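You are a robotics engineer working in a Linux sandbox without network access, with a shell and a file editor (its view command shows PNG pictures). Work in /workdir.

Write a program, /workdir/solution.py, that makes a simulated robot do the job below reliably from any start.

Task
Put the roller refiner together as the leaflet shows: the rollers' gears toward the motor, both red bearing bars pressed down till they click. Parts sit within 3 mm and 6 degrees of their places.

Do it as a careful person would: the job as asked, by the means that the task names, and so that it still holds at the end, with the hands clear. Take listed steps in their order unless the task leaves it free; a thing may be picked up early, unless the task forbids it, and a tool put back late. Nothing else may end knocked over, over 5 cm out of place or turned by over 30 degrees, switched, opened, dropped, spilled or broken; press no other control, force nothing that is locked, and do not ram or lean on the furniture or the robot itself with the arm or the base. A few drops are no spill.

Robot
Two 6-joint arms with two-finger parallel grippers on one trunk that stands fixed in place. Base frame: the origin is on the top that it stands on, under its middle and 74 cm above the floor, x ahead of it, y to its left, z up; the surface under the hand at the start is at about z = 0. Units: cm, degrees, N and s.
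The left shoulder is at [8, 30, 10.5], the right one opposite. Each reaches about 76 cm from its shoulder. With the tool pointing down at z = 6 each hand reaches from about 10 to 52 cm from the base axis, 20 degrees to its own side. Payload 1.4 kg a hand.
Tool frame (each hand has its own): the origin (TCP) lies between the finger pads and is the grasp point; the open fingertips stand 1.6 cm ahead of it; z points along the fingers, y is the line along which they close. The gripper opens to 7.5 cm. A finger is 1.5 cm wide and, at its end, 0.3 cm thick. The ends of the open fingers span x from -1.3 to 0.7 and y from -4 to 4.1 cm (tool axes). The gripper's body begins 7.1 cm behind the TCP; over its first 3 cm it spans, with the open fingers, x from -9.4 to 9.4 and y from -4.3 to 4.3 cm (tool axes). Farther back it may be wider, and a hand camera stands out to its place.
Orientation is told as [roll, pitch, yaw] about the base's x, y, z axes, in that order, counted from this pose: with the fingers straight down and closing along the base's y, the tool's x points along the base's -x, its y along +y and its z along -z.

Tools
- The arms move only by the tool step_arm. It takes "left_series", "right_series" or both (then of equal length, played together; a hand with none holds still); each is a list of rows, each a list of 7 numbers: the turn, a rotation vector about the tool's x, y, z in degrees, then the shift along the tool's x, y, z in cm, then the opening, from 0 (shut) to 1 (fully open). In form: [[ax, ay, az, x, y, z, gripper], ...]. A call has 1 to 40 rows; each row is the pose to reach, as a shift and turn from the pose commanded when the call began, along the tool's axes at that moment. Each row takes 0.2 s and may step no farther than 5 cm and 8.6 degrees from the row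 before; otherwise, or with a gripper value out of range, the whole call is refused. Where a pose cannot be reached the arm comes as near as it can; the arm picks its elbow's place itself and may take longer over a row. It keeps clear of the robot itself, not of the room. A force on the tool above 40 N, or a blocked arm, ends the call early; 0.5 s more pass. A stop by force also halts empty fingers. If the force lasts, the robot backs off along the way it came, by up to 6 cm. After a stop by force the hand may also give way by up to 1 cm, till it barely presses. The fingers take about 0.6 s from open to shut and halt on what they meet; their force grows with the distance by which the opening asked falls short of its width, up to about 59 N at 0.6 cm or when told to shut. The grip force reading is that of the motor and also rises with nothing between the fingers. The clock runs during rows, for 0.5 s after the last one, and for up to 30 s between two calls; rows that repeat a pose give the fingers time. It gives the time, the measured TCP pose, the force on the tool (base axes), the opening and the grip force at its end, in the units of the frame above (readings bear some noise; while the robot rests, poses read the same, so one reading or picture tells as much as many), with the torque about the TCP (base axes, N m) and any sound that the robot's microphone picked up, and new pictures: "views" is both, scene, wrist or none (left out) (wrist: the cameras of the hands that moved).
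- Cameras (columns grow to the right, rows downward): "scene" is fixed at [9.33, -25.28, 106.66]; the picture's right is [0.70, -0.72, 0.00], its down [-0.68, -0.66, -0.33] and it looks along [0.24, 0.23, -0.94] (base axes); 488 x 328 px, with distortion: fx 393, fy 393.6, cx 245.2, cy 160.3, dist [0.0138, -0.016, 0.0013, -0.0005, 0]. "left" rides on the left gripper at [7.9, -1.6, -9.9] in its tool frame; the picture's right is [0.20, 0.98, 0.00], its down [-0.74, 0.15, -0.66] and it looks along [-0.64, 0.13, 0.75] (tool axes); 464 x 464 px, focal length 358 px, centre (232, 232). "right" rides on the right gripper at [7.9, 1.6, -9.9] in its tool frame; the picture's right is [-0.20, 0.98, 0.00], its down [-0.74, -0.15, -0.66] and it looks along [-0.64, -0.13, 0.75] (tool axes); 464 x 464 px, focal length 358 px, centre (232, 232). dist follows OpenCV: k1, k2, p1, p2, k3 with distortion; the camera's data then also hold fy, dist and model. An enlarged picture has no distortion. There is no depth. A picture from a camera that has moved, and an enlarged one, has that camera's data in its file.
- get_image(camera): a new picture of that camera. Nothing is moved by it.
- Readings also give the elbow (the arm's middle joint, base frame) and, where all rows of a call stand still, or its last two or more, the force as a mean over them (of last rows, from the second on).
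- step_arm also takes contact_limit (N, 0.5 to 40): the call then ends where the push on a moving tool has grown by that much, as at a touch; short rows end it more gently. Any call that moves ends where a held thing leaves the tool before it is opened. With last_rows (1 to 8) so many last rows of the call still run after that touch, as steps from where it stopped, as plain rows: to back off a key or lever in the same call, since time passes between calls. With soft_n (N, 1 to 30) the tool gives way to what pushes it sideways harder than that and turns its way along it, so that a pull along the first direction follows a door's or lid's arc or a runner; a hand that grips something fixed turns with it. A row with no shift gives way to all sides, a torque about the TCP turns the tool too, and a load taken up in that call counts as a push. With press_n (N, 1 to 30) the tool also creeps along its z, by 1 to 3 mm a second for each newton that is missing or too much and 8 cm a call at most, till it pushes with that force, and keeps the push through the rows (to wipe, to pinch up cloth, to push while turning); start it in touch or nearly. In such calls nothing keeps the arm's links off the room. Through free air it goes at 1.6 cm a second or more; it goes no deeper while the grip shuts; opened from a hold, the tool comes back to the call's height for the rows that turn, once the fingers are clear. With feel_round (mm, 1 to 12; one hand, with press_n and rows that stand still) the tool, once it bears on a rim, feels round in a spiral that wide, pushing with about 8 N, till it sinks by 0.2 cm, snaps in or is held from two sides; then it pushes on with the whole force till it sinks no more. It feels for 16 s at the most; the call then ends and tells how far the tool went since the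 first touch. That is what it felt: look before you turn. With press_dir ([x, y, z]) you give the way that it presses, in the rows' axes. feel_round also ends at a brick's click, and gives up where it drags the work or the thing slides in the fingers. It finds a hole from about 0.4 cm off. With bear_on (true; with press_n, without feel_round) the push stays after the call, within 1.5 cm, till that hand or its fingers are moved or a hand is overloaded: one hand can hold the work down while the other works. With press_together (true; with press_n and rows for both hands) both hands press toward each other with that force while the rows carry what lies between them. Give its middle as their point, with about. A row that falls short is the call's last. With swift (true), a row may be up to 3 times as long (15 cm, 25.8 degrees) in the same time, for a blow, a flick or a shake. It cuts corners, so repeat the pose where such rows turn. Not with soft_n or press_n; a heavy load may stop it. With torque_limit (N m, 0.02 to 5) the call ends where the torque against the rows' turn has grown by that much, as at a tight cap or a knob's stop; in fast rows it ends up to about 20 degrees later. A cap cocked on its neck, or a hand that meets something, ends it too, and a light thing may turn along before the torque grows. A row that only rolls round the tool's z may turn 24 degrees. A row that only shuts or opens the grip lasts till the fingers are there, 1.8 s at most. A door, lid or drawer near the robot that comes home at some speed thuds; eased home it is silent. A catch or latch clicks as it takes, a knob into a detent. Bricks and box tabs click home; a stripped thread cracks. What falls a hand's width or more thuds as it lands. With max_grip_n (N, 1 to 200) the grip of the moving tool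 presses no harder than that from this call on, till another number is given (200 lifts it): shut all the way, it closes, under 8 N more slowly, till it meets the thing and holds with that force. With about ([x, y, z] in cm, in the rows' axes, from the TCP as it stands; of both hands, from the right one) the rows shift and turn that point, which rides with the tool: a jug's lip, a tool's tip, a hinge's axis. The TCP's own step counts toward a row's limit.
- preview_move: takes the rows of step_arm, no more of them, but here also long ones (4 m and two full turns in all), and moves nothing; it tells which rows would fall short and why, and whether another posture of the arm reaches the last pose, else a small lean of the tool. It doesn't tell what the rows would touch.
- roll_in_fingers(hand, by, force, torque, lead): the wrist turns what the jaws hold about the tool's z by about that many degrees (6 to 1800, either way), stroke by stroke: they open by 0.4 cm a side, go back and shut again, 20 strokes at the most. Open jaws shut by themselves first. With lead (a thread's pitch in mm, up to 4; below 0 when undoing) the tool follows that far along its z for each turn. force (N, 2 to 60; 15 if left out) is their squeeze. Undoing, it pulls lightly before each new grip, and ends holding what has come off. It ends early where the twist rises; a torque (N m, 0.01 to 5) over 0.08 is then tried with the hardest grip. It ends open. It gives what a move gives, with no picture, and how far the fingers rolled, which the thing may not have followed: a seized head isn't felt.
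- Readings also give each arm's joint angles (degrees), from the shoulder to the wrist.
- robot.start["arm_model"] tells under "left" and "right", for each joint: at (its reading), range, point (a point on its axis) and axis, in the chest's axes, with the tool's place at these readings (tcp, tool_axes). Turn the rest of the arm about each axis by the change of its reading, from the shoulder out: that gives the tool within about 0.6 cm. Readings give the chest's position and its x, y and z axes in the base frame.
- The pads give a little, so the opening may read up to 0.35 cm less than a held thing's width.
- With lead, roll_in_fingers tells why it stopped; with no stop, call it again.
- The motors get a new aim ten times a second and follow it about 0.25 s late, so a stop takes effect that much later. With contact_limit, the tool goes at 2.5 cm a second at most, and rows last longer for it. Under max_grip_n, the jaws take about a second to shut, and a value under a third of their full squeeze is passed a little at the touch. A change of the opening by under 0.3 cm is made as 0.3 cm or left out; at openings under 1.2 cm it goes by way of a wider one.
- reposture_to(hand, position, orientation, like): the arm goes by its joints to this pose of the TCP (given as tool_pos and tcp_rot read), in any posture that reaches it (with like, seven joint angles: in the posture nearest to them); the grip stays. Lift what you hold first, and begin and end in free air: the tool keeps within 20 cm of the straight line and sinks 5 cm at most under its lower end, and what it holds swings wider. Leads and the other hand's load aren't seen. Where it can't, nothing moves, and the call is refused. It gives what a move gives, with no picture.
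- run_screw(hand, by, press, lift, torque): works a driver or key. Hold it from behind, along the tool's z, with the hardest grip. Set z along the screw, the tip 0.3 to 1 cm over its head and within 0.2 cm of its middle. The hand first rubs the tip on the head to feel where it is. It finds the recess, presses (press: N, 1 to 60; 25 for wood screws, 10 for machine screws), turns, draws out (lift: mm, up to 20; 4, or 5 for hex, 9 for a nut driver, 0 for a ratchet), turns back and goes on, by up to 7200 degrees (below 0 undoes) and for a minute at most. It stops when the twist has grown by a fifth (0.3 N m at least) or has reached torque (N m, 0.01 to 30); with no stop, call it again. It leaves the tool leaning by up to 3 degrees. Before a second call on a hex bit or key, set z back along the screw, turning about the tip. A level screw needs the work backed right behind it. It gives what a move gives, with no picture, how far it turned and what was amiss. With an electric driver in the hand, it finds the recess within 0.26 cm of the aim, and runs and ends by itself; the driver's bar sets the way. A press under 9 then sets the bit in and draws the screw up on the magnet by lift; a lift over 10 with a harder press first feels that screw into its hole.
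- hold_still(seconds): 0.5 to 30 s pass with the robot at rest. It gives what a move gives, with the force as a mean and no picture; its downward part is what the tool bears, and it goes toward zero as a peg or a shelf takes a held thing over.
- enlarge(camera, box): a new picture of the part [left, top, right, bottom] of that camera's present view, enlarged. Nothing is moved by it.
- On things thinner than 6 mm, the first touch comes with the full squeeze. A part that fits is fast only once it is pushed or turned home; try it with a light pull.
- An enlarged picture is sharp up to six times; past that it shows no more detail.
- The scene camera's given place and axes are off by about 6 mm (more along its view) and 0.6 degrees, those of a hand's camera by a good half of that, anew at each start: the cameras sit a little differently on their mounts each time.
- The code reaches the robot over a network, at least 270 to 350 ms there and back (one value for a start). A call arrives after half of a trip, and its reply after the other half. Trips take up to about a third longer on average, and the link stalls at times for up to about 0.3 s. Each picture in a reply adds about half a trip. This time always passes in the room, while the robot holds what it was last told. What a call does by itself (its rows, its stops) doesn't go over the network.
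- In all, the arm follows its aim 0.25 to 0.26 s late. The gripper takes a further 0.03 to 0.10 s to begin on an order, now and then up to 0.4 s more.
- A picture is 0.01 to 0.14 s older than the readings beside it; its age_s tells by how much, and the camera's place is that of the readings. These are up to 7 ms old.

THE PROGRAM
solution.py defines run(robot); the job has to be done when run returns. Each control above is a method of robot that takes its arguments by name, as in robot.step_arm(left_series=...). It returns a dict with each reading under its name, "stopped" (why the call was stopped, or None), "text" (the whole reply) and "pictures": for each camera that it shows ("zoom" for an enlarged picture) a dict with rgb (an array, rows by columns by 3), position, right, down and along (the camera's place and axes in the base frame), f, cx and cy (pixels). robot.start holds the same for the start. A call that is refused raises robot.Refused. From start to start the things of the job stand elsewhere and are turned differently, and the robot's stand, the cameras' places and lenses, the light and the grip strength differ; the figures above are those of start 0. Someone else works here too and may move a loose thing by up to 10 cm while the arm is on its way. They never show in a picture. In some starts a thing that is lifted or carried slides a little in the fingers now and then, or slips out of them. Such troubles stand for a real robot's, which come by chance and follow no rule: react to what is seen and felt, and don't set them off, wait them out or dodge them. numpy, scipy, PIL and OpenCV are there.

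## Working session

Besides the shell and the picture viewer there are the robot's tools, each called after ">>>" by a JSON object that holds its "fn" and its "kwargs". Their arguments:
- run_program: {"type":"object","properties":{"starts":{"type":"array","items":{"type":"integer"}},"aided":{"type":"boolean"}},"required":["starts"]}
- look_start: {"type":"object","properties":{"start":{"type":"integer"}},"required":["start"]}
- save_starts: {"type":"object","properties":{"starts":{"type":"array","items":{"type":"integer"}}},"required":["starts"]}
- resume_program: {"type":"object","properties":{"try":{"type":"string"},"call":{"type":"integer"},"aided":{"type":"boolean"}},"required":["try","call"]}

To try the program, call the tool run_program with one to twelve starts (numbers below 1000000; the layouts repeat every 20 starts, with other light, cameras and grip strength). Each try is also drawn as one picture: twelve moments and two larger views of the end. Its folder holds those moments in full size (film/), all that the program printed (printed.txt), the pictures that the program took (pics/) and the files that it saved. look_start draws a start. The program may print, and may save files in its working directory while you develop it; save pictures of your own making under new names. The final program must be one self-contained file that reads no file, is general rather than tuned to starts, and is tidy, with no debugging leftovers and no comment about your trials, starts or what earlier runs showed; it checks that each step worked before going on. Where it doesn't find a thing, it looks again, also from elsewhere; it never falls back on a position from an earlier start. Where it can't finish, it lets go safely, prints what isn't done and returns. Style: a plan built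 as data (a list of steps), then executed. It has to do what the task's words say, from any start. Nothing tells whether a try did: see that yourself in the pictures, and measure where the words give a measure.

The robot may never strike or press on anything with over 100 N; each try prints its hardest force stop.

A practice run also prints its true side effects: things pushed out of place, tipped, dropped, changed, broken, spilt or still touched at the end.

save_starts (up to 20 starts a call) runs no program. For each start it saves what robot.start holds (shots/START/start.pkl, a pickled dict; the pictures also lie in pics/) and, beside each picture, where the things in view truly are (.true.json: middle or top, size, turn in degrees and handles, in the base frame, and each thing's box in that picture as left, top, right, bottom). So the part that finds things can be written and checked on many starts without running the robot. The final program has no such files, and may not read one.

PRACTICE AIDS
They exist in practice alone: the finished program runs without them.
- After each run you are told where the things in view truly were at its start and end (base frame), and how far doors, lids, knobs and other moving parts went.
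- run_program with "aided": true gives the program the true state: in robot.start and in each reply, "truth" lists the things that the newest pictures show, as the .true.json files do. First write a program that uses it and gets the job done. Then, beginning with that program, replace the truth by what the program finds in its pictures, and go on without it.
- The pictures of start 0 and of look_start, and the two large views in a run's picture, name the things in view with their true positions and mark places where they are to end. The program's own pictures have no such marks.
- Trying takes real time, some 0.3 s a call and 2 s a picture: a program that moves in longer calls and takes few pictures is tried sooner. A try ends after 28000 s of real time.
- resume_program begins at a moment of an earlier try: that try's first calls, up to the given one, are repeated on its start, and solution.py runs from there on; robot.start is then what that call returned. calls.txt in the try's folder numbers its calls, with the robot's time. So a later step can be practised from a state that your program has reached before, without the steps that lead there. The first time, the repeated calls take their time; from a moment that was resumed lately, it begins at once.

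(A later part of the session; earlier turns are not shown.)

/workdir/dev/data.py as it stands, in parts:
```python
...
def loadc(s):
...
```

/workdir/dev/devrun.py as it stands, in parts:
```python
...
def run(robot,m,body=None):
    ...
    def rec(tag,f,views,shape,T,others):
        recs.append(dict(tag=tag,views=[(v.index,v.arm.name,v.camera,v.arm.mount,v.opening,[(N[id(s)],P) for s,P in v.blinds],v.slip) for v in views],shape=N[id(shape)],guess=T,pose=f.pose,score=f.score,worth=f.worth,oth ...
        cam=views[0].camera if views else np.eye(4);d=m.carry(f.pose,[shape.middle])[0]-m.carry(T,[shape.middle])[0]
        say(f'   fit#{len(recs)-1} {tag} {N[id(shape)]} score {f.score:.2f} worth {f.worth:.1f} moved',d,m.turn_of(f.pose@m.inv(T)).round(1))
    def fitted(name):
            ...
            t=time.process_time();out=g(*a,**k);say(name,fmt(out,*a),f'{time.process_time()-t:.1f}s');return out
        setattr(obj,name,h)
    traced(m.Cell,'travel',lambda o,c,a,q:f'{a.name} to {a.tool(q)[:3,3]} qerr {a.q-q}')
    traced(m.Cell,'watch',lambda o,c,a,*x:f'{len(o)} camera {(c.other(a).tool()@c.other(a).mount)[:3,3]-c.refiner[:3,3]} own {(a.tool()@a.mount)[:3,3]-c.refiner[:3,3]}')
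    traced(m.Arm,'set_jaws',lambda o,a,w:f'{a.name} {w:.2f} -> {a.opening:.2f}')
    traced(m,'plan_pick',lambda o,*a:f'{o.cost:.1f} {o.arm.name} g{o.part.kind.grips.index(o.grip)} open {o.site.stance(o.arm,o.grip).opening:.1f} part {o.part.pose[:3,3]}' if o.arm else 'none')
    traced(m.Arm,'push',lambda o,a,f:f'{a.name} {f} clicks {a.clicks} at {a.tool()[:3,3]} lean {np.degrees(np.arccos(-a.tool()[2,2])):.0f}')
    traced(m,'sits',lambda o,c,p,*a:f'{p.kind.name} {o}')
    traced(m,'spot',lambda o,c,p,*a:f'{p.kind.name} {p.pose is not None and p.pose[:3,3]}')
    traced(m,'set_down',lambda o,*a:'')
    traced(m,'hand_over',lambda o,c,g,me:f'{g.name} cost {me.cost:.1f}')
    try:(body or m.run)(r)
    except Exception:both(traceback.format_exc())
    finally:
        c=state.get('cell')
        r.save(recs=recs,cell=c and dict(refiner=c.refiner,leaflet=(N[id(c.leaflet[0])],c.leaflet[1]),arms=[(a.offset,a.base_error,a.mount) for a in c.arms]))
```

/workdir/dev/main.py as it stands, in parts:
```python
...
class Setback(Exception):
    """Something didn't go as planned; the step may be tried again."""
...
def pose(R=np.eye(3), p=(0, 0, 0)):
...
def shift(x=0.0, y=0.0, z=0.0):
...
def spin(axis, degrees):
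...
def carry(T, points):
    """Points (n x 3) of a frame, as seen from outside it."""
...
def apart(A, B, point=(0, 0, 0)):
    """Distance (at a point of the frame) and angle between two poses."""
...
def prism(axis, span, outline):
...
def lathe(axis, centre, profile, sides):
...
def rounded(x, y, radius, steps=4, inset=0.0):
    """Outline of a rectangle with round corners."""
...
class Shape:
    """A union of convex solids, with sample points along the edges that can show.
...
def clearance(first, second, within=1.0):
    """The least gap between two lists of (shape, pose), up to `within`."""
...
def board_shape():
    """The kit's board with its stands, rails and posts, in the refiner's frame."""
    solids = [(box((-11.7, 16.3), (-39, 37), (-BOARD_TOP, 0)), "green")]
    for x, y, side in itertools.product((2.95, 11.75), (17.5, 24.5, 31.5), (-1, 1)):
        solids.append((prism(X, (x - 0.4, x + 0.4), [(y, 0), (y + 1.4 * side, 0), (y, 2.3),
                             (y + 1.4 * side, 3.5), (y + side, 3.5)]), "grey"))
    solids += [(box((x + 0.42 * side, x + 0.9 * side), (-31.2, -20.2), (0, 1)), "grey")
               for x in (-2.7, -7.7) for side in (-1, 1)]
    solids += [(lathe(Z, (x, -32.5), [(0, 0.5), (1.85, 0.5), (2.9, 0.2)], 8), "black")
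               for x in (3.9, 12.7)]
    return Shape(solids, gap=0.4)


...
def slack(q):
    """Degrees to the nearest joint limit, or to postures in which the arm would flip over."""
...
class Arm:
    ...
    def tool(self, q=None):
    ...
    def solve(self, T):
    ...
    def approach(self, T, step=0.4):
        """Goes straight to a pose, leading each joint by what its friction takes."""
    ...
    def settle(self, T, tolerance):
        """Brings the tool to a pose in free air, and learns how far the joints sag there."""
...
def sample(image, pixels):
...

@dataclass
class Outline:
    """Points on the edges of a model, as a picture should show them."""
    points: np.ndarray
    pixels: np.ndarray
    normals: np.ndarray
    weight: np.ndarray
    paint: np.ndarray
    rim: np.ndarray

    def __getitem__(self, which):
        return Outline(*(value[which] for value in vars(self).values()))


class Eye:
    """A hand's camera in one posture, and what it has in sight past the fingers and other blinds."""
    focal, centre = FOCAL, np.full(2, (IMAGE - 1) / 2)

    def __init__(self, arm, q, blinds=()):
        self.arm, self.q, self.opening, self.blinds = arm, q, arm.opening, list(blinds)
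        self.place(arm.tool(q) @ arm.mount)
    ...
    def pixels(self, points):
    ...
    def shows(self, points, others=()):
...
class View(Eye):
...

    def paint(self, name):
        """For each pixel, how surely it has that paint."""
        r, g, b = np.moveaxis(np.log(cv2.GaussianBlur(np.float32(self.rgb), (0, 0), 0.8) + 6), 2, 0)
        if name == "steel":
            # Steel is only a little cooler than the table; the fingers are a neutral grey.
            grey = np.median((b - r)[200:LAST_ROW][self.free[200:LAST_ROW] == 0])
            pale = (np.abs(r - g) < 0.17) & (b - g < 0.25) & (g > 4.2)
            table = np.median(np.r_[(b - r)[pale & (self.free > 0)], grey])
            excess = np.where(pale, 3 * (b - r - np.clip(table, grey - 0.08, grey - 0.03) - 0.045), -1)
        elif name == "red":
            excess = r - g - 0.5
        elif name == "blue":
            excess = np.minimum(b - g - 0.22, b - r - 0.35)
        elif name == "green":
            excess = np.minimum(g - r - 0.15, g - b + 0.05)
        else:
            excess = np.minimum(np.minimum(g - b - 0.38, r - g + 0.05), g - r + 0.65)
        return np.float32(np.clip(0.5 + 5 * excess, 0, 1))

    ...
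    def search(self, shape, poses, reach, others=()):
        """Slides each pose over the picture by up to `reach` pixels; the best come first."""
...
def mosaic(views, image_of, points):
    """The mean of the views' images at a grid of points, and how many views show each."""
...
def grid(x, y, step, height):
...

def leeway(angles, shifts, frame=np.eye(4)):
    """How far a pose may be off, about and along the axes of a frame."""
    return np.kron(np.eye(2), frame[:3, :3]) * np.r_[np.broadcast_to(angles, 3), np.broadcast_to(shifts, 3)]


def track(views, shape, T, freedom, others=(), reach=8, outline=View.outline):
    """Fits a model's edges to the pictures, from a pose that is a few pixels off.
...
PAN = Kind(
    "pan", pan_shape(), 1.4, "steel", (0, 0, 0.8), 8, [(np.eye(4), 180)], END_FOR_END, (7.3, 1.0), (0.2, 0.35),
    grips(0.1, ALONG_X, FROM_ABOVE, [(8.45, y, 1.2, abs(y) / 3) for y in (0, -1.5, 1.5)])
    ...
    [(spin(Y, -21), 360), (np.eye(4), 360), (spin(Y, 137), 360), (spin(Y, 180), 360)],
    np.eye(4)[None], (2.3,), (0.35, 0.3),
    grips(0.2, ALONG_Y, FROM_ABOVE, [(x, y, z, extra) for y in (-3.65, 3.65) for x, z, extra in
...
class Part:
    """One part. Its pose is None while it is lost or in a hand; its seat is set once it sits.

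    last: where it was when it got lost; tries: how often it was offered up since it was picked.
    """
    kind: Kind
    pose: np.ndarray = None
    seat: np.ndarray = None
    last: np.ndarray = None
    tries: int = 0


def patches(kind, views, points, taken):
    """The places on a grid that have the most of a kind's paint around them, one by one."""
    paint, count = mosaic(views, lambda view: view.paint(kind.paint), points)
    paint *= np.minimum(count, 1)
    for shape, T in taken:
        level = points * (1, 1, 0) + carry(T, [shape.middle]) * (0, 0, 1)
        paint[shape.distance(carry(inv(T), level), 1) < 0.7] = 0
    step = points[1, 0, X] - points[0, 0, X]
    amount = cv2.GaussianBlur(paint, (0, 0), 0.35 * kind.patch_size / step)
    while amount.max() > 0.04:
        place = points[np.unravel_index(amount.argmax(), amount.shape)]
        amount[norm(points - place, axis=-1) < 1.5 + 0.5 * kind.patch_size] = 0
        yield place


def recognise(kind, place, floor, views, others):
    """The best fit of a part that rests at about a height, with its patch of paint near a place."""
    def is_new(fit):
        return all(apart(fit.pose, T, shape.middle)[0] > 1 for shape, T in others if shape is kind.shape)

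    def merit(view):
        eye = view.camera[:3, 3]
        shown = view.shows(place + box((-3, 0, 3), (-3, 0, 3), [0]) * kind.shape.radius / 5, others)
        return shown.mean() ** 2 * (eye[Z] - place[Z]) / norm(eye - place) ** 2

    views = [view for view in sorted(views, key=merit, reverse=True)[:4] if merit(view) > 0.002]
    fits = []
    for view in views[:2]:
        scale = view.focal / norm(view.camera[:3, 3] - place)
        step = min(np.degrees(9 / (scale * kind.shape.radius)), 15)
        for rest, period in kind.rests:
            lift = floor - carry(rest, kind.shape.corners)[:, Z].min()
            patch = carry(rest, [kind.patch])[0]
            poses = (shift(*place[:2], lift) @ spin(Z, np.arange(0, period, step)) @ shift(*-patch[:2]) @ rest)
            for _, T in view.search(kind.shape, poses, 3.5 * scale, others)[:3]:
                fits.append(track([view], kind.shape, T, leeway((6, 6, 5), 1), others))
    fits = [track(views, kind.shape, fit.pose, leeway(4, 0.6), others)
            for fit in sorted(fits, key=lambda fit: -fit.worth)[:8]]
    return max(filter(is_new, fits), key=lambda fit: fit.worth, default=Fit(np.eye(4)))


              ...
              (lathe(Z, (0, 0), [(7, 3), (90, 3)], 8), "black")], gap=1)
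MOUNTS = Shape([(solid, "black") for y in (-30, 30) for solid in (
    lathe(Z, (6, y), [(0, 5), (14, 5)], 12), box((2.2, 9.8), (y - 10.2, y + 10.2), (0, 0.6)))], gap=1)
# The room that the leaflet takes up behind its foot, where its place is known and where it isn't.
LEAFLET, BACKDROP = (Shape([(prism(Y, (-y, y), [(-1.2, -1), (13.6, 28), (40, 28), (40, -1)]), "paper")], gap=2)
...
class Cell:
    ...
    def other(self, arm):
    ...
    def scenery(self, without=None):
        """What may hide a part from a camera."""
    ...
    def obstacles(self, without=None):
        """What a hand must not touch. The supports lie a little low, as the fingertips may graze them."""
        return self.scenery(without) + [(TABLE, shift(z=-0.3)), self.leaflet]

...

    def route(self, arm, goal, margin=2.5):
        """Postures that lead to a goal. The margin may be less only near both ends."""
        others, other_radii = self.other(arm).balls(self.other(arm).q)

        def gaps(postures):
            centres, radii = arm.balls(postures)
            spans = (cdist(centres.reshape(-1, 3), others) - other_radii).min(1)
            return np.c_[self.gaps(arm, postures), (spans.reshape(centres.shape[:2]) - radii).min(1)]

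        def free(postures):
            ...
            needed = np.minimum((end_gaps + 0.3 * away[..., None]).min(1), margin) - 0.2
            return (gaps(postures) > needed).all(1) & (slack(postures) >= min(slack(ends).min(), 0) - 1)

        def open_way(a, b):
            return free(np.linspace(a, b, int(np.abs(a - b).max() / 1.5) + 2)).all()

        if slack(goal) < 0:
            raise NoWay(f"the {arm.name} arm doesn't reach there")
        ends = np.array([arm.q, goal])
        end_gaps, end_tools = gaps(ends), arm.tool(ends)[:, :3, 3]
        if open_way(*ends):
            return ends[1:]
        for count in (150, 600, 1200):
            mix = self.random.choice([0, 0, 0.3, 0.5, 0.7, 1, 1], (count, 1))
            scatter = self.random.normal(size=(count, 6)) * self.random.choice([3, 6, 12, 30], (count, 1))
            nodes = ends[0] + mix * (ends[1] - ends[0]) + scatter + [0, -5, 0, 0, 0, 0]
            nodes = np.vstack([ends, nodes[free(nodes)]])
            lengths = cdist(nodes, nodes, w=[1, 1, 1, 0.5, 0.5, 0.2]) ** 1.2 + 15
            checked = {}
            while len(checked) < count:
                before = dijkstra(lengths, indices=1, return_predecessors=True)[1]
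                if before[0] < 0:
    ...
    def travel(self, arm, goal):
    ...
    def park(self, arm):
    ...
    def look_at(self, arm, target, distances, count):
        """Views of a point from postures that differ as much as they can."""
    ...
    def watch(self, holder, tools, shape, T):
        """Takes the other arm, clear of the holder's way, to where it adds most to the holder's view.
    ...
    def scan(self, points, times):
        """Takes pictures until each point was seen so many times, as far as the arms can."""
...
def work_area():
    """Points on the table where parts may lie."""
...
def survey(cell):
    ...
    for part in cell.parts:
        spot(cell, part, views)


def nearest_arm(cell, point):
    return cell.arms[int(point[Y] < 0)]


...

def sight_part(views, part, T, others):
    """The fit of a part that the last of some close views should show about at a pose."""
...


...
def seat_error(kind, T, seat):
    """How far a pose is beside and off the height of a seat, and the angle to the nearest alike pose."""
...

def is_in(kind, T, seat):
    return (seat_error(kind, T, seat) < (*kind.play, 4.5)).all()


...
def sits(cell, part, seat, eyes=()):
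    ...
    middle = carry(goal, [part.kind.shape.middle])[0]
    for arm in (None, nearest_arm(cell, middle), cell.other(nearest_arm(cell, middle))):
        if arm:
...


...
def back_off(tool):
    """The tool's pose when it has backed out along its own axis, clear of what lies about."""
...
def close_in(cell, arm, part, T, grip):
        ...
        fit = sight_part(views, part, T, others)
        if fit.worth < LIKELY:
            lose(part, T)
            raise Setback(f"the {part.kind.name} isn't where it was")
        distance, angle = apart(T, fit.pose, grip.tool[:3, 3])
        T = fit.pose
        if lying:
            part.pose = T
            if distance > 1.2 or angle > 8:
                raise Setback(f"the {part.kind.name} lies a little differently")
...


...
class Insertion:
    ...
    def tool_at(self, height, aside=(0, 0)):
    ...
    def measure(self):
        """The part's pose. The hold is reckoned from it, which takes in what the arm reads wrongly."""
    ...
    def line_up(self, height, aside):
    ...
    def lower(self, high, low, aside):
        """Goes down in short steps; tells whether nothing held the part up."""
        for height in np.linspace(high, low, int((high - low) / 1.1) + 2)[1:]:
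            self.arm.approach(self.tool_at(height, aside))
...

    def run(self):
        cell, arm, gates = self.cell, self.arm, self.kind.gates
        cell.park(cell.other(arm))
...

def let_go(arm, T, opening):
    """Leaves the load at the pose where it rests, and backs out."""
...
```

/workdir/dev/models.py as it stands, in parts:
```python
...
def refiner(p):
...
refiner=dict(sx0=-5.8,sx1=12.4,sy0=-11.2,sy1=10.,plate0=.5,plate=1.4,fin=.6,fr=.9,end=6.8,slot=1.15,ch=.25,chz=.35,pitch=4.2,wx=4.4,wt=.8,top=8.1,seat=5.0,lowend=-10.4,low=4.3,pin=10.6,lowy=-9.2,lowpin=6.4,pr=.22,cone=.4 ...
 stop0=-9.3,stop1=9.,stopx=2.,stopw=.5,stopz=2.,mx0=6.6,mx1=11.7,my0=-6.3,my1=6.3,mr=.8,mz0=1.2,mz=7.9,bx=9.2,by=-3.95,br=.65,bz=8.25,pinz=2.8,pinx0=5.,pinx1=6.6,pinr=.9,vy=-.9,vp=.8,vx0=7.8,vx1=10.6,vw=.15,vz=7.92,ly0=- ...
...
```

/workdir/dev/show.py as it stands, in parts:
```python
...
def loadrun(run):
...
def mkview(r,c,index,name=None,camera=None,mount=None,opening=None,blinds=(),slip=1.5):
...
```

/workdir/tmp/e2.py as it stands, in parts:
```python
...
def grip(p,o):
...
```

View /workdir/tmp/m0.png

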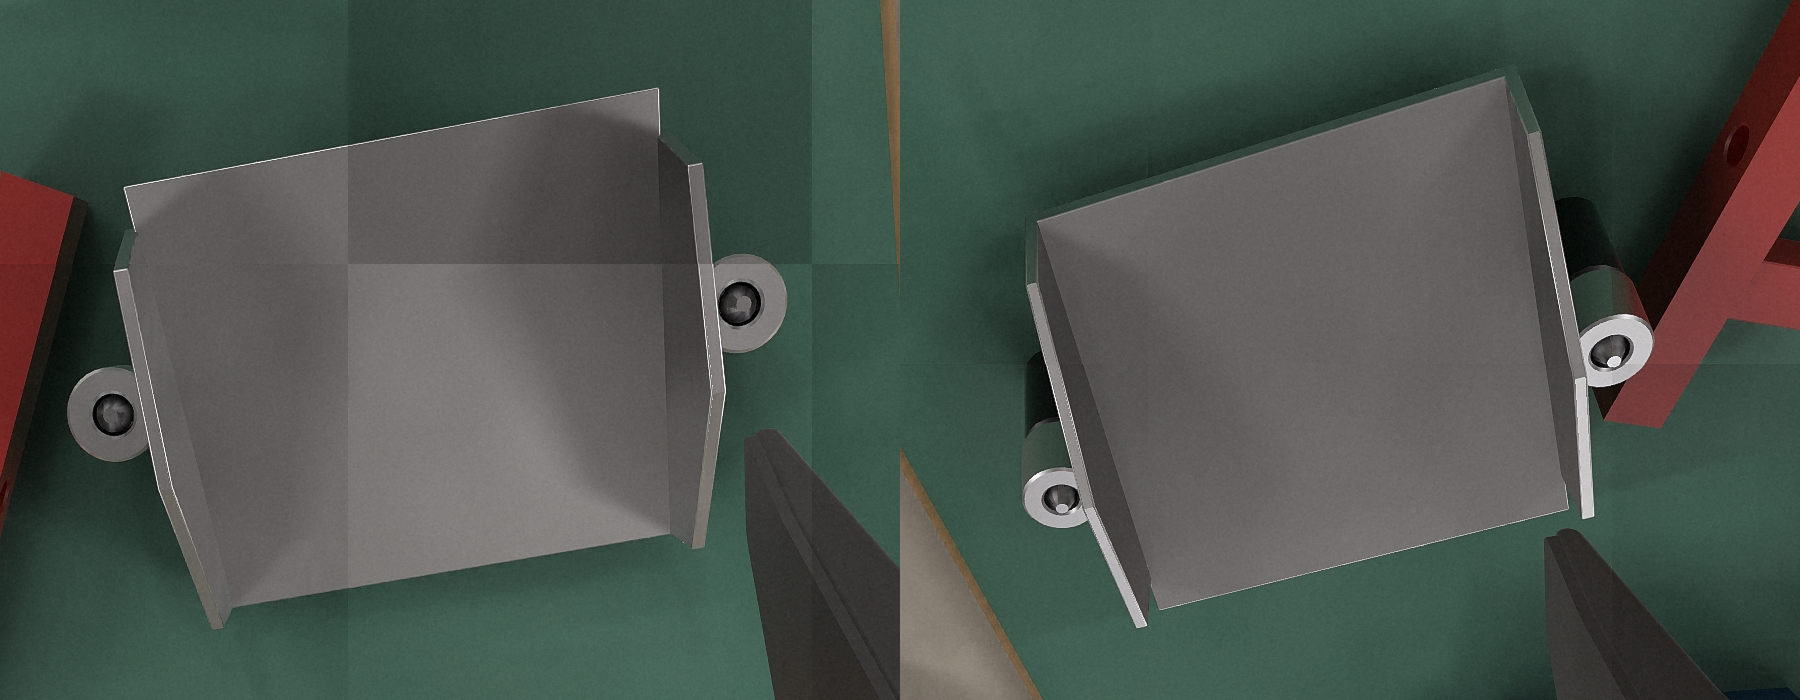

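```bash
cd /workdir; cat > dev/sub.py <<'E'
def sub(f,a,b):
    import glob
    p=glob.glob('/workdir/dev/src/'+f+'*')[0];s=open(p).read();assert s.count(a)==1,(f,a,s.count(a));open(p,'w').write(s.replace(a,b))
def between(f,a,b,new):
    import glob
    p=glob.glob('/workdir/dev/src/'+f+'*')[0];s=open(p).read();assert s.count(a)==1,(f,a,s.count(a));i=s.index(a);j=s.index(b,i+1) if b else len(s);open(p,'w').write(s[:i]+new+s[j:])
E
PYTHONPATH=dev python3 - <<'E'
from sub import *
# --- fits
between('40','@dataclass\nclass Fit:','def leeway','''@dataclass
class Fit:
    """A pose and how well the pictures bear it out.

    score: the share of its outline that lies on edges; length: that outline's pixels;
    weakest: the same share, for the edges that fix it in its worst direction.
    """
    pose: np.ndarray
    score: float = 0.0
    length: float = 0.0
    weakest: float = 0.0
    credit: float = 1.0

    @property
    def worth(self):
        share = min(self.score - 0.1, 2 * self.weakest)
        return self.credit * share * np.sqrt(self.length) if self.length > 150 else -np.inf


''')
sub('40','    def paint(self, name):','    @functools.lru_cache(8)\n    def paint(self, name):')
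sub('20','box((-11.7, 16.3), (-39, 37), (-BOARD_TOP, 0))','box((-11.7, 16.3), (-39, 37), (-4, 0))')
between('55','def patches(',None,'''def patches(kind, views, points, taken):
    """The places on a grid where a kind's paint stands out most, one by one."""
    paint, count = mosaic(views, lambda view: view.paint(kind.paint), points)
    paint *= np.sqrt(np.minimum(count / 3, 1))
    for shape, T in taken:
        for height in (0, carry(T, [shape.middle])[0, Z]):
            paint[shape.distance(carry(inv(T), points * (1, 1, 0) + (0, 0, height)), 1) < 0.7] = 0
    width = 0.35 * kind.patch_size / (points[1, 0, X] - points[0, 0, X])
    amount = cv2.GaussianBlur(paint, (0, 0), width) - 0.8 * cv2.GaussianBlur(paint, (0, 0), 2.5 * width)
    while amount.max() > 0.025:
        place = points[np.unravel_index(amount.argmax(), amount.shape)]
        amount[norm(points - place, axis=-1) < 1.5 + 0.5 * kind.patch_size] = 0
        yield place


def credit(kind, T, views, others):
    """From 0 to 1: less where a part would be in the place of something else, or lacks its colour."""
    shape, share = kind.shape, 1.0
    if any(other is shape and apart(T, P, shape.middle)[0] < 1 for other, P in others):
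        return 0.0
    if kind.paint == "steel":
        points = shape.middle + shape.half * box(*[np.linspace(-0.8, 0.8, 9)] * 3)
        points = carry(T, points[shape.distance(points) < 0.3])
        share = np.concatenate([[0]] + [sample(view.paint("steel"), view.pixels(points)[None])[0]
                                        [view.shows(points, others)] for view in views]).mean()
    sunk = -clearance([(shape, T)], others + [(TABLE, shift(z=-0.3))], 0)
    return np.clip(2 - 2.5 * sunk, 0, 1) * min(0.3 + 1.5 * share, 1)


def recognise(kind, place, floor, views, others):
    """The best fit of a part that rests at about a height, with its patch of paint near a place."""
    def merit(view):
        eye = view.camera[:3, 3]
        shown = view.shows(place + box((-3, 0, 3), (-3, 0, 3), [0]) * kind.shape.radius / 5, others)
        return shown.mean() ** 2 * (eye[Z] - place[Z]) / norm(eye - place) ** 2

    views = [view for view in sorted(views, key=merit, reverse=True)[:4] if merit(view) > 0.002]
    fits = []
    for view in views[:2]:
        scale = view.focal / norm(view.camera[:3, 3] - place)
        step = min(np.degrees(9 / (scale * kind.shape.radius)), 15)
        for rest, period in kind.rests:
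            lift = floor - carry(rest, kind.shape.corners)[:, Z].min()
            patch = carry(rest, [kind.patch])[0]
            poses = (shift(*place[:2], lift) @ spin(Z, np.arange(0, period, step)) @ shift(*-patch[:2]) @ rest)
            for _, T in view.search(kind.shape, poses, 3.5 * scale, others)[:3]:
                fits.append(track([view], kind.shape, T, leeway((6, 6, 5), 1), others))
    fits = [track(views, kind.shape, fit.pose, leeway(4, 0.6), others)
            for fit in sorted(fits, key=lambda fit: -fit.worth)[:8]]
    for fit in fits:
        fit.credit = credit(kind, fit.pose, views, others)
    return max(fits, key=lambda fit: fit.worth, default=Fit(np.eye(4)))
''')
sub('55','''last: where it was when it got lost;''','''last: its pose when it got lost;''')
sub('55','np.eye(4)[None], (2.3,), (0.35, 0.3)','np.eye(4)[None], (4.2, 2.3), (0.35, 0.3)')
sub('55','(7.3, 1.0), (0.2, 0.35)','(7.3, 1.0), (0.22, 0.35)')
# --- cell
between('60','MOUNTS = Shape(','# The room that','''# The arms' feet, and the room round them that the robot keeps its hands out of.
MOUNTS, KEEP_OUT = (
    Shape([(solid, "black") for y in (-30, 30) for solid in (
        lathe(Z, (6, y), [(0, 5 + d), (14 + d, 5 + d)], 12),
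        prism(Z, (0, 0.6 + d), rounded((2.2 - d, 9.8 + d), (y - 10.2 - d, y + 10.2 + d), d + 0.1, 2)))], gap=1)
    for d in (0, 2))
''')
sub('60','[(TABLE, shift(z=-0.3)), self.leaflet]','[(TABLE, shift(z=-0.3)), (KEEP_OUT, np.eye(4)), self.leaflet]')
sub('60','def route(self, arm, goal, margin=2.5):','def route(self, arm, goal):')
sub('60','''        ends = np.array([arm.q, goal])
''','''        ends, margin = np.array([arm.q, goal]), 2.5
''')
sub('60','''        for count in (150, 600, 1200):
''','''        above = arm.solve(shift(z=np.arange(2, 16, 2))[:, None] @ arm.tool(ends)).reshape(-1, 6)
        for count, margin in ((150, 2.5), (600, 2.5), (1200, 2.2), (1200, 1.7)):
''')
sub('60','''            nodes = np.vstack([ends, nodes[free(nodes)]])
''','''            nodes = np.vstack([nodes, above[slack(above) > 0]])
            nodes = np.vstack([ends, nodes[free(nodes)]])
''')
# --- survey
between('65','def nearest_arm(','def sight_part(','''def nearest_first(cell, point):
    return cell.arms if point[Y] > 0 else cell.arms[::-1]


def places_for(cell, part, views):
    """Where a part may lie, each with the height that it would rest at: as it last did, on the table, on top."""
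    kind, others = part.kind, cell.scenery(part)[2:]
    if part.last is not None:
        yield carry(part.last, [kind.patch])[0], carry(part.last, kind.shape.corners)[:, Z].min()
    table = grid((-4, cell.refiner[X, 3] + 25), (-72, 54), 0.5, 3.5 if kind is ROLLER else 1.8)
    on_top = grid(*(cell.refiner[:2, 3:] + (-16, 16)), 0.5, WALL_TOP + 2)
    for area, floor, count in ((table, 0.7, 8), (on_top, WALL_TOP + 0.7, 2)):
        for place in itertools.islice(patches(kind, views, area, others), count):
            yield place, floor


def spot(cell, part, views):
    """The pose of a part, or None. Where the views leave a doubt, a closer look decides."""
    kind, others, doubtful = part.kind, cell.scenery(part), []
    for place, floor in places_for(cell, part, views):
        fit = recognise(kind, place, floor, views, others)
        if fit.worth > SURE:
            return fit.pose
        if fit.worth > FAINT / 2:
            doubtful.append((fit, floor))
    for fit, floor in sorted(doubtful, key=lambda entry: -entry[0].worth)[:3]:
        place = carry(fit.pose, [kind.patch])[0]
        close = next(filter(None, (cell.look_at(arm, place, (22, 30), 2) for arm in nearest_first(cell, place))), [])
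        fit = recognise(kind, place, floor, views + close, others)
        if fit.worth > LIKELY:
            return fit.pose
    return None


def find(cell, part):
    """Looks for a lost part round where it last was, and then everywhere."""
    area = work_area()
    near = [] if part.last is None else [area[norm(area[:, :2] - part.last[:2, 3], axis=1) < 15]]
    for points in near + [area]:
        if part.pose is None and len(points):
            part.pose = spot(cell, part, cell.scan(points, 2))


def lose(part, T):
    part.pose, part.seat, part.last = None, None, T


''')
sub('65','''        spot(cell, part, views)
''','''        part.pose = spot(cell, part, views)
''')
sub('65','for arm in (None, nearest_arm(cell, middle), cell.other(nearest_arm(cell, middle))):','for arm in [None] + nearest_first(cell, middle):')
sub('65','''def is_in(kind, T, seat):
    return (seat_error(kind, T, seat) < (*kind.play, 4.5)).all()
''','''def is_in(kind, T, seat):
    return (seat_error(kind, T, seat) < (*kind.play, 4.5)).all()
''')
# --- skills
sub('80','''        if fit.worth < LIKELY:
            lose(part, T)
            raise Setback(f"the {part.kind.name} isn't where it was")
        distance, angle = apart(T, fit.pose, grip.tool[:3, 3])
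''','''        distance, angle = apart(T, fit.pose, grip.tool[:3, 3])
        if fit.worth < (FAINT if distance < 0.7 else LIKELY):
            lose(part, T)
            raise Setback(f"the {part.kind.name} isn't where it was")
''')
between('80','    def run(self):\n        cell, arm, gates','def let_go(','''    def pass_gate(self, high, low):
        """Gets from one height to the next; where the part is held up, tries a little to the side."""
        for aside in SEARCH:
            if self.lower(high, low, aside):
                return
            self.arm.approach(self.tool_at(high))
        raise Setback(f"the {self.kind.name} doesn't go in")

    def land(self, high):
        """Sets the part down from the last gate; where it drifts off the middle, tries against the drift."""
        for aside in SEARCH:
            for share in (0.6, 0.7, 0.8, 1):
                self.lower(high, -0.3, aside)
                T = self.measure()
                beside, above, _ = seat_error(self.kind, T, self.seat)
                if is_in(self.kind, T, self.seat) and beside < share * self.kind.play[0]:
                    return
                self.arm.approach(self.tool_at(high))
                if above > self.kind.play[1]:
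                    break
                aside = aside - 0.6 * np.clip((T - self.seat)[:2, 3], -0.3, 0.3)
        raise Setback(f"the {self.kind.name} doesn't go in")

    def run(self):
        cell, arm, gates = self.cell, self.arm, self.kind.gates
        cell.park(cell.other(arm))
        cell.travel(arm, arm.solve(self.tool_at(self.lift)))
        arm.settle(self.tool_at(self.lift), 0.3)
        way = [self.tool_at(gates[0]), self.tool_at(self.lift), self.tool_at(0), back_off(self.tool_at(0))]
        self.eyes += cell.watch(arm, np.array(way), self.kind.shape, shift(z=gates[0]) @ self.seat)
        for high, low in zip((self.lift, *gates), gates):
            self.pass_gate(high, low)
        self.land(gates[-1])


''')
sub('80','''        """Goes down in short steps; tells whether nothing held the part up."""
''','''        """Lines the part up and goes down in short steps; tells whether nothing held it up."""
        self.line_up(high, aside)
        self.arm.way_out = self.tool_at(self.lift)
''')
s=open('dev/devrun.py').read()
s=s.replace("""f'{p.kind.name} {p.pose is not None and p.pose[:3,3]}'""","""f'{p.kind.name} {o is not None and o[:3,3]}'""").replace("score {f.score:.2f} worth","score {f.score:.2f}/{f.weakest:.2f} worth")
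open('dev/devrun.py','w').write(s)
E
cat > tmp/t17.py <<'E'
"""finder test on scan sets (numbers) or runs (names)"""
from show import *
import itertools
K=[('refiner roller',m.ROLLER)]*3+[('bearing bar',m.BAR)]*2+[('feed hopper',m.HOPPER),('drip pan',m.PAN),('take-off chute',m.CHUTE)]
for s in sys.argv[1:]:
    if s.isdigit():c,V,C,truth=loadc(int(s));V=V+C
    else:
        r,c,S=loadrun(s);recs=r.data['recs'];last=max(v[0] for x in recs[:20] for v in x['views'])+1
        V=[mkview(r,c,i) for i in range(last) if r.log[i][0]=='get_image'];truth=[t for v in V for t in r.log[v.index][2]['truth']]
    t=time.time();line=f'{s[-3:]}:';c.parts=[m.Part(k) for _,k in K]
    R=[x for x in truth if x['name']=='roller refiner'][0];off=m.carry(c.refiner,[(3.1,-.6,0)])[0]-R['centre'];off[2]=0
    for (name,k),part in zip(K,c.parts):
        tc=np.array([x['centre'] for x in truth if x['name']==name])+off;best=m.Fit(None);line+=' | '+k.name
        for p,fl in m.places_for(c,part,V):
            f=m.recognise(k,p,fl,V,c.scenery(part))
            e=m.norm(m.carry(f.pose,[k.shape.middle])[0]-tc,axis=1).min()
            if f.worth>1.5 or e<1.2:line+=f' {f.worth:.0f}'+(f'*{f.credit:.1f}' if f.credit<1 else '')+(f'(!{e:.0f})' if e>1.2 else '')
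            else:line+=' .'
            best=max(best,f,key=lambda f:f.worth)
            if best.worth>10:break
        part.pose=best.pose
    print(line,round(time.time()-t),flush=True)
E
(./py tmp/t17.py 0 1 2 3 4 5 6 7 8 9 10 11 12 > tmp/o1.txt 2>&1 &  sleep 2; /usr/bin/env bash -c "./py tmp/t17.py 13 14 15 16 17 18 022_start{124,131,133,134,135,137,138}" > tmp/o2.txt 2>&1; wait); cat tmp/o1.txt tmp/o2.txt
```

```text
0: | roller 16 | roller 17 | roller 16 | bar 21 | bar 27 | hopper 16 | pan 12 | chute 13 12
1: | roller 14*0.8 | roller 18 | roller 17 | bar 22 | bar 19 | hopper 23 | pan 12 | chute 14 12
2: | roller 18 | roller 17 | roller 17 | bar 17 | bar 24 | hopper 21 | pan 10 | chute 10 12
3: | roller 13 | roller 16 | roller 18 | bar 21 | bar 23 | hopper 20 | pan 8*0.8 3*0.5 . 2(!5) . 2*0.6(!43) . 4*0.7(!92) 3(!9) . | chute 12 20
4: | roller 15 | roller 17 | roller 16 | bar 22 | bar 16 | hopper 18 | pan 11 | chute 15 12
5: | roller 16 | roller 14 | roller 12 | bar 20 | bar . 15 | hopper 17 | pan 9 9 . . . . . 3*0.8(!96) . . | chute 13 22
6: | roller 18 | roller 13*0.8 | roller 17*1.0 | bar 23 | bar 23 | hopper 18 | pan 16 | chute 12 12
7: | roller 16 | roller 14 | roller 15 | bar 18 | bar 14 | hopper 18 | pan 7 . 7 . . . 3*0.5(!49) . . . | chute 13 20
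8: | roller 15 | roller 17 | roller 15 | bar 20 | bar 20 | hopper 14 | pan 12 | chute 12 12
9: | roller 17 | roller 14*0.9 | roller 15 | bar 23 | bar 10 | hopper 18 | pan 9*0.9 11 | chute 15 14
10: | roller 17 | roller 14 | roller 15 | bar 20 | bar 21 | hopper 20 | pan 11 | chute 12 13
11: | roller 17 | roller 16 | roller 18 | bar 22 | bar 20 | hopper 15 | pan 14 | chute 11 13
12: | roller 15 | roller 16 | roller 16 | bar 22 | bar 9 . 12 | hopper 17 | pan 12 | chute 11 16
13: | roller 15 | roller 15 | roller 14 | bar 26 | bar 13 | hopper 17 | pan 12 | chute 13 12
14: | roller 14 | roller 17 | roller 19 | bar 20 | bar 15 | hopper 17 | pan 8 8 . . . . 2(!62) 3*0.9(!66) . . | chute 15 20
15: | roller 19 | roller 19 | roller 18 | bar 25 | bar 19 | hopper 18 | pan 13 | chute . 2(!62) 10*0.7 . 4*0.9(!29) 4(!54) 4*0.9(!29) . . . 35
16: | roller 17 | roller 16 | roller 16 | bar 21 | bar 15 | hopper 19 | pan 16 | chute 13 12
17: | roller 18 | roller 15 | roller 17 | bar 18 | bar 26 | hopper 15 | pan 11 | chute 10 9 . . 2*0.5(!24) 9 . . . . 30
18: | roller 17 | roller 14 | roller 17 | bar 24 | bar 16 | hopper 19 | pan 13 | chute 13 12
124: | roller 14 | roller 11 | roller 12 | bar 23 | bar 19 | hopper 20 | pan 15 | chute 15 12
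131: | roller 13 | roller 13 | roller 14 | bar 23 | bar 22 | hopper 17 | pan 11 | chute 13 12
133: | roller 15 | roller 14 | roller 10 | bar 22 | bar 18 | hopper 21 | pan 14 | chute 14 12
134: | roller 14 | roller 12 | roller 9 . . 9 . 0*0.0 . . | bar 23 | bar 14 | hopper 15 | pan . 13 | chute 14 20
135: | roller 15 | roller 18 | roller 15 | bar 26 | bar . 13 | hopper 19 | pan 10 10 . 5(!6) . . . . . 2*1.0(!10) | chute 11*0.8 21
137: | roller 15 | roller 14 | roller 16 | bar 24 | bar 27 | hopper 17 | pan 14 | chute 13 13
138: | roller 15 | roller 12 | roller 15 | bar 20 | bar 19 | hopper 21 | pan 11 | chute 14 12
```

```bash
cd /workdir && ls && wc -l dev/src/* && ls runs | tail -30
```

```text
big
dev
pics
py
runs
shots
solution.py
start0
tmp
tr
  221 dev/src/10_geometry.py
  136 dev/src/20_models.py
  225 dev/src/30_arm.py
  290 dev/src/40_vision.py
   78 dev/src/50_calibration.py
  145 dev/src/55_parts.py
  240 dev/src/60_cell.py
  157 dev/src/65_survey.py
  181 dev/src/70_planner.py
  291 dev/src/80_skills.py
   51 dev/src/90_plan.py
 2015 total
018_start100
018_start20
018_start40
018_start60
018_start80
019_start0
019_start2
019_start4
020_start0
020_start2
020_start3
021_start0
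021_start2
021_start3
022_start120
022_start121
022_start124
022_start125
022_start128
022_start131
022_start132
022_start133
022_start134
022_start135
022_start137
022_start138
023_start1
023_start2
023_start3
023_start4
```

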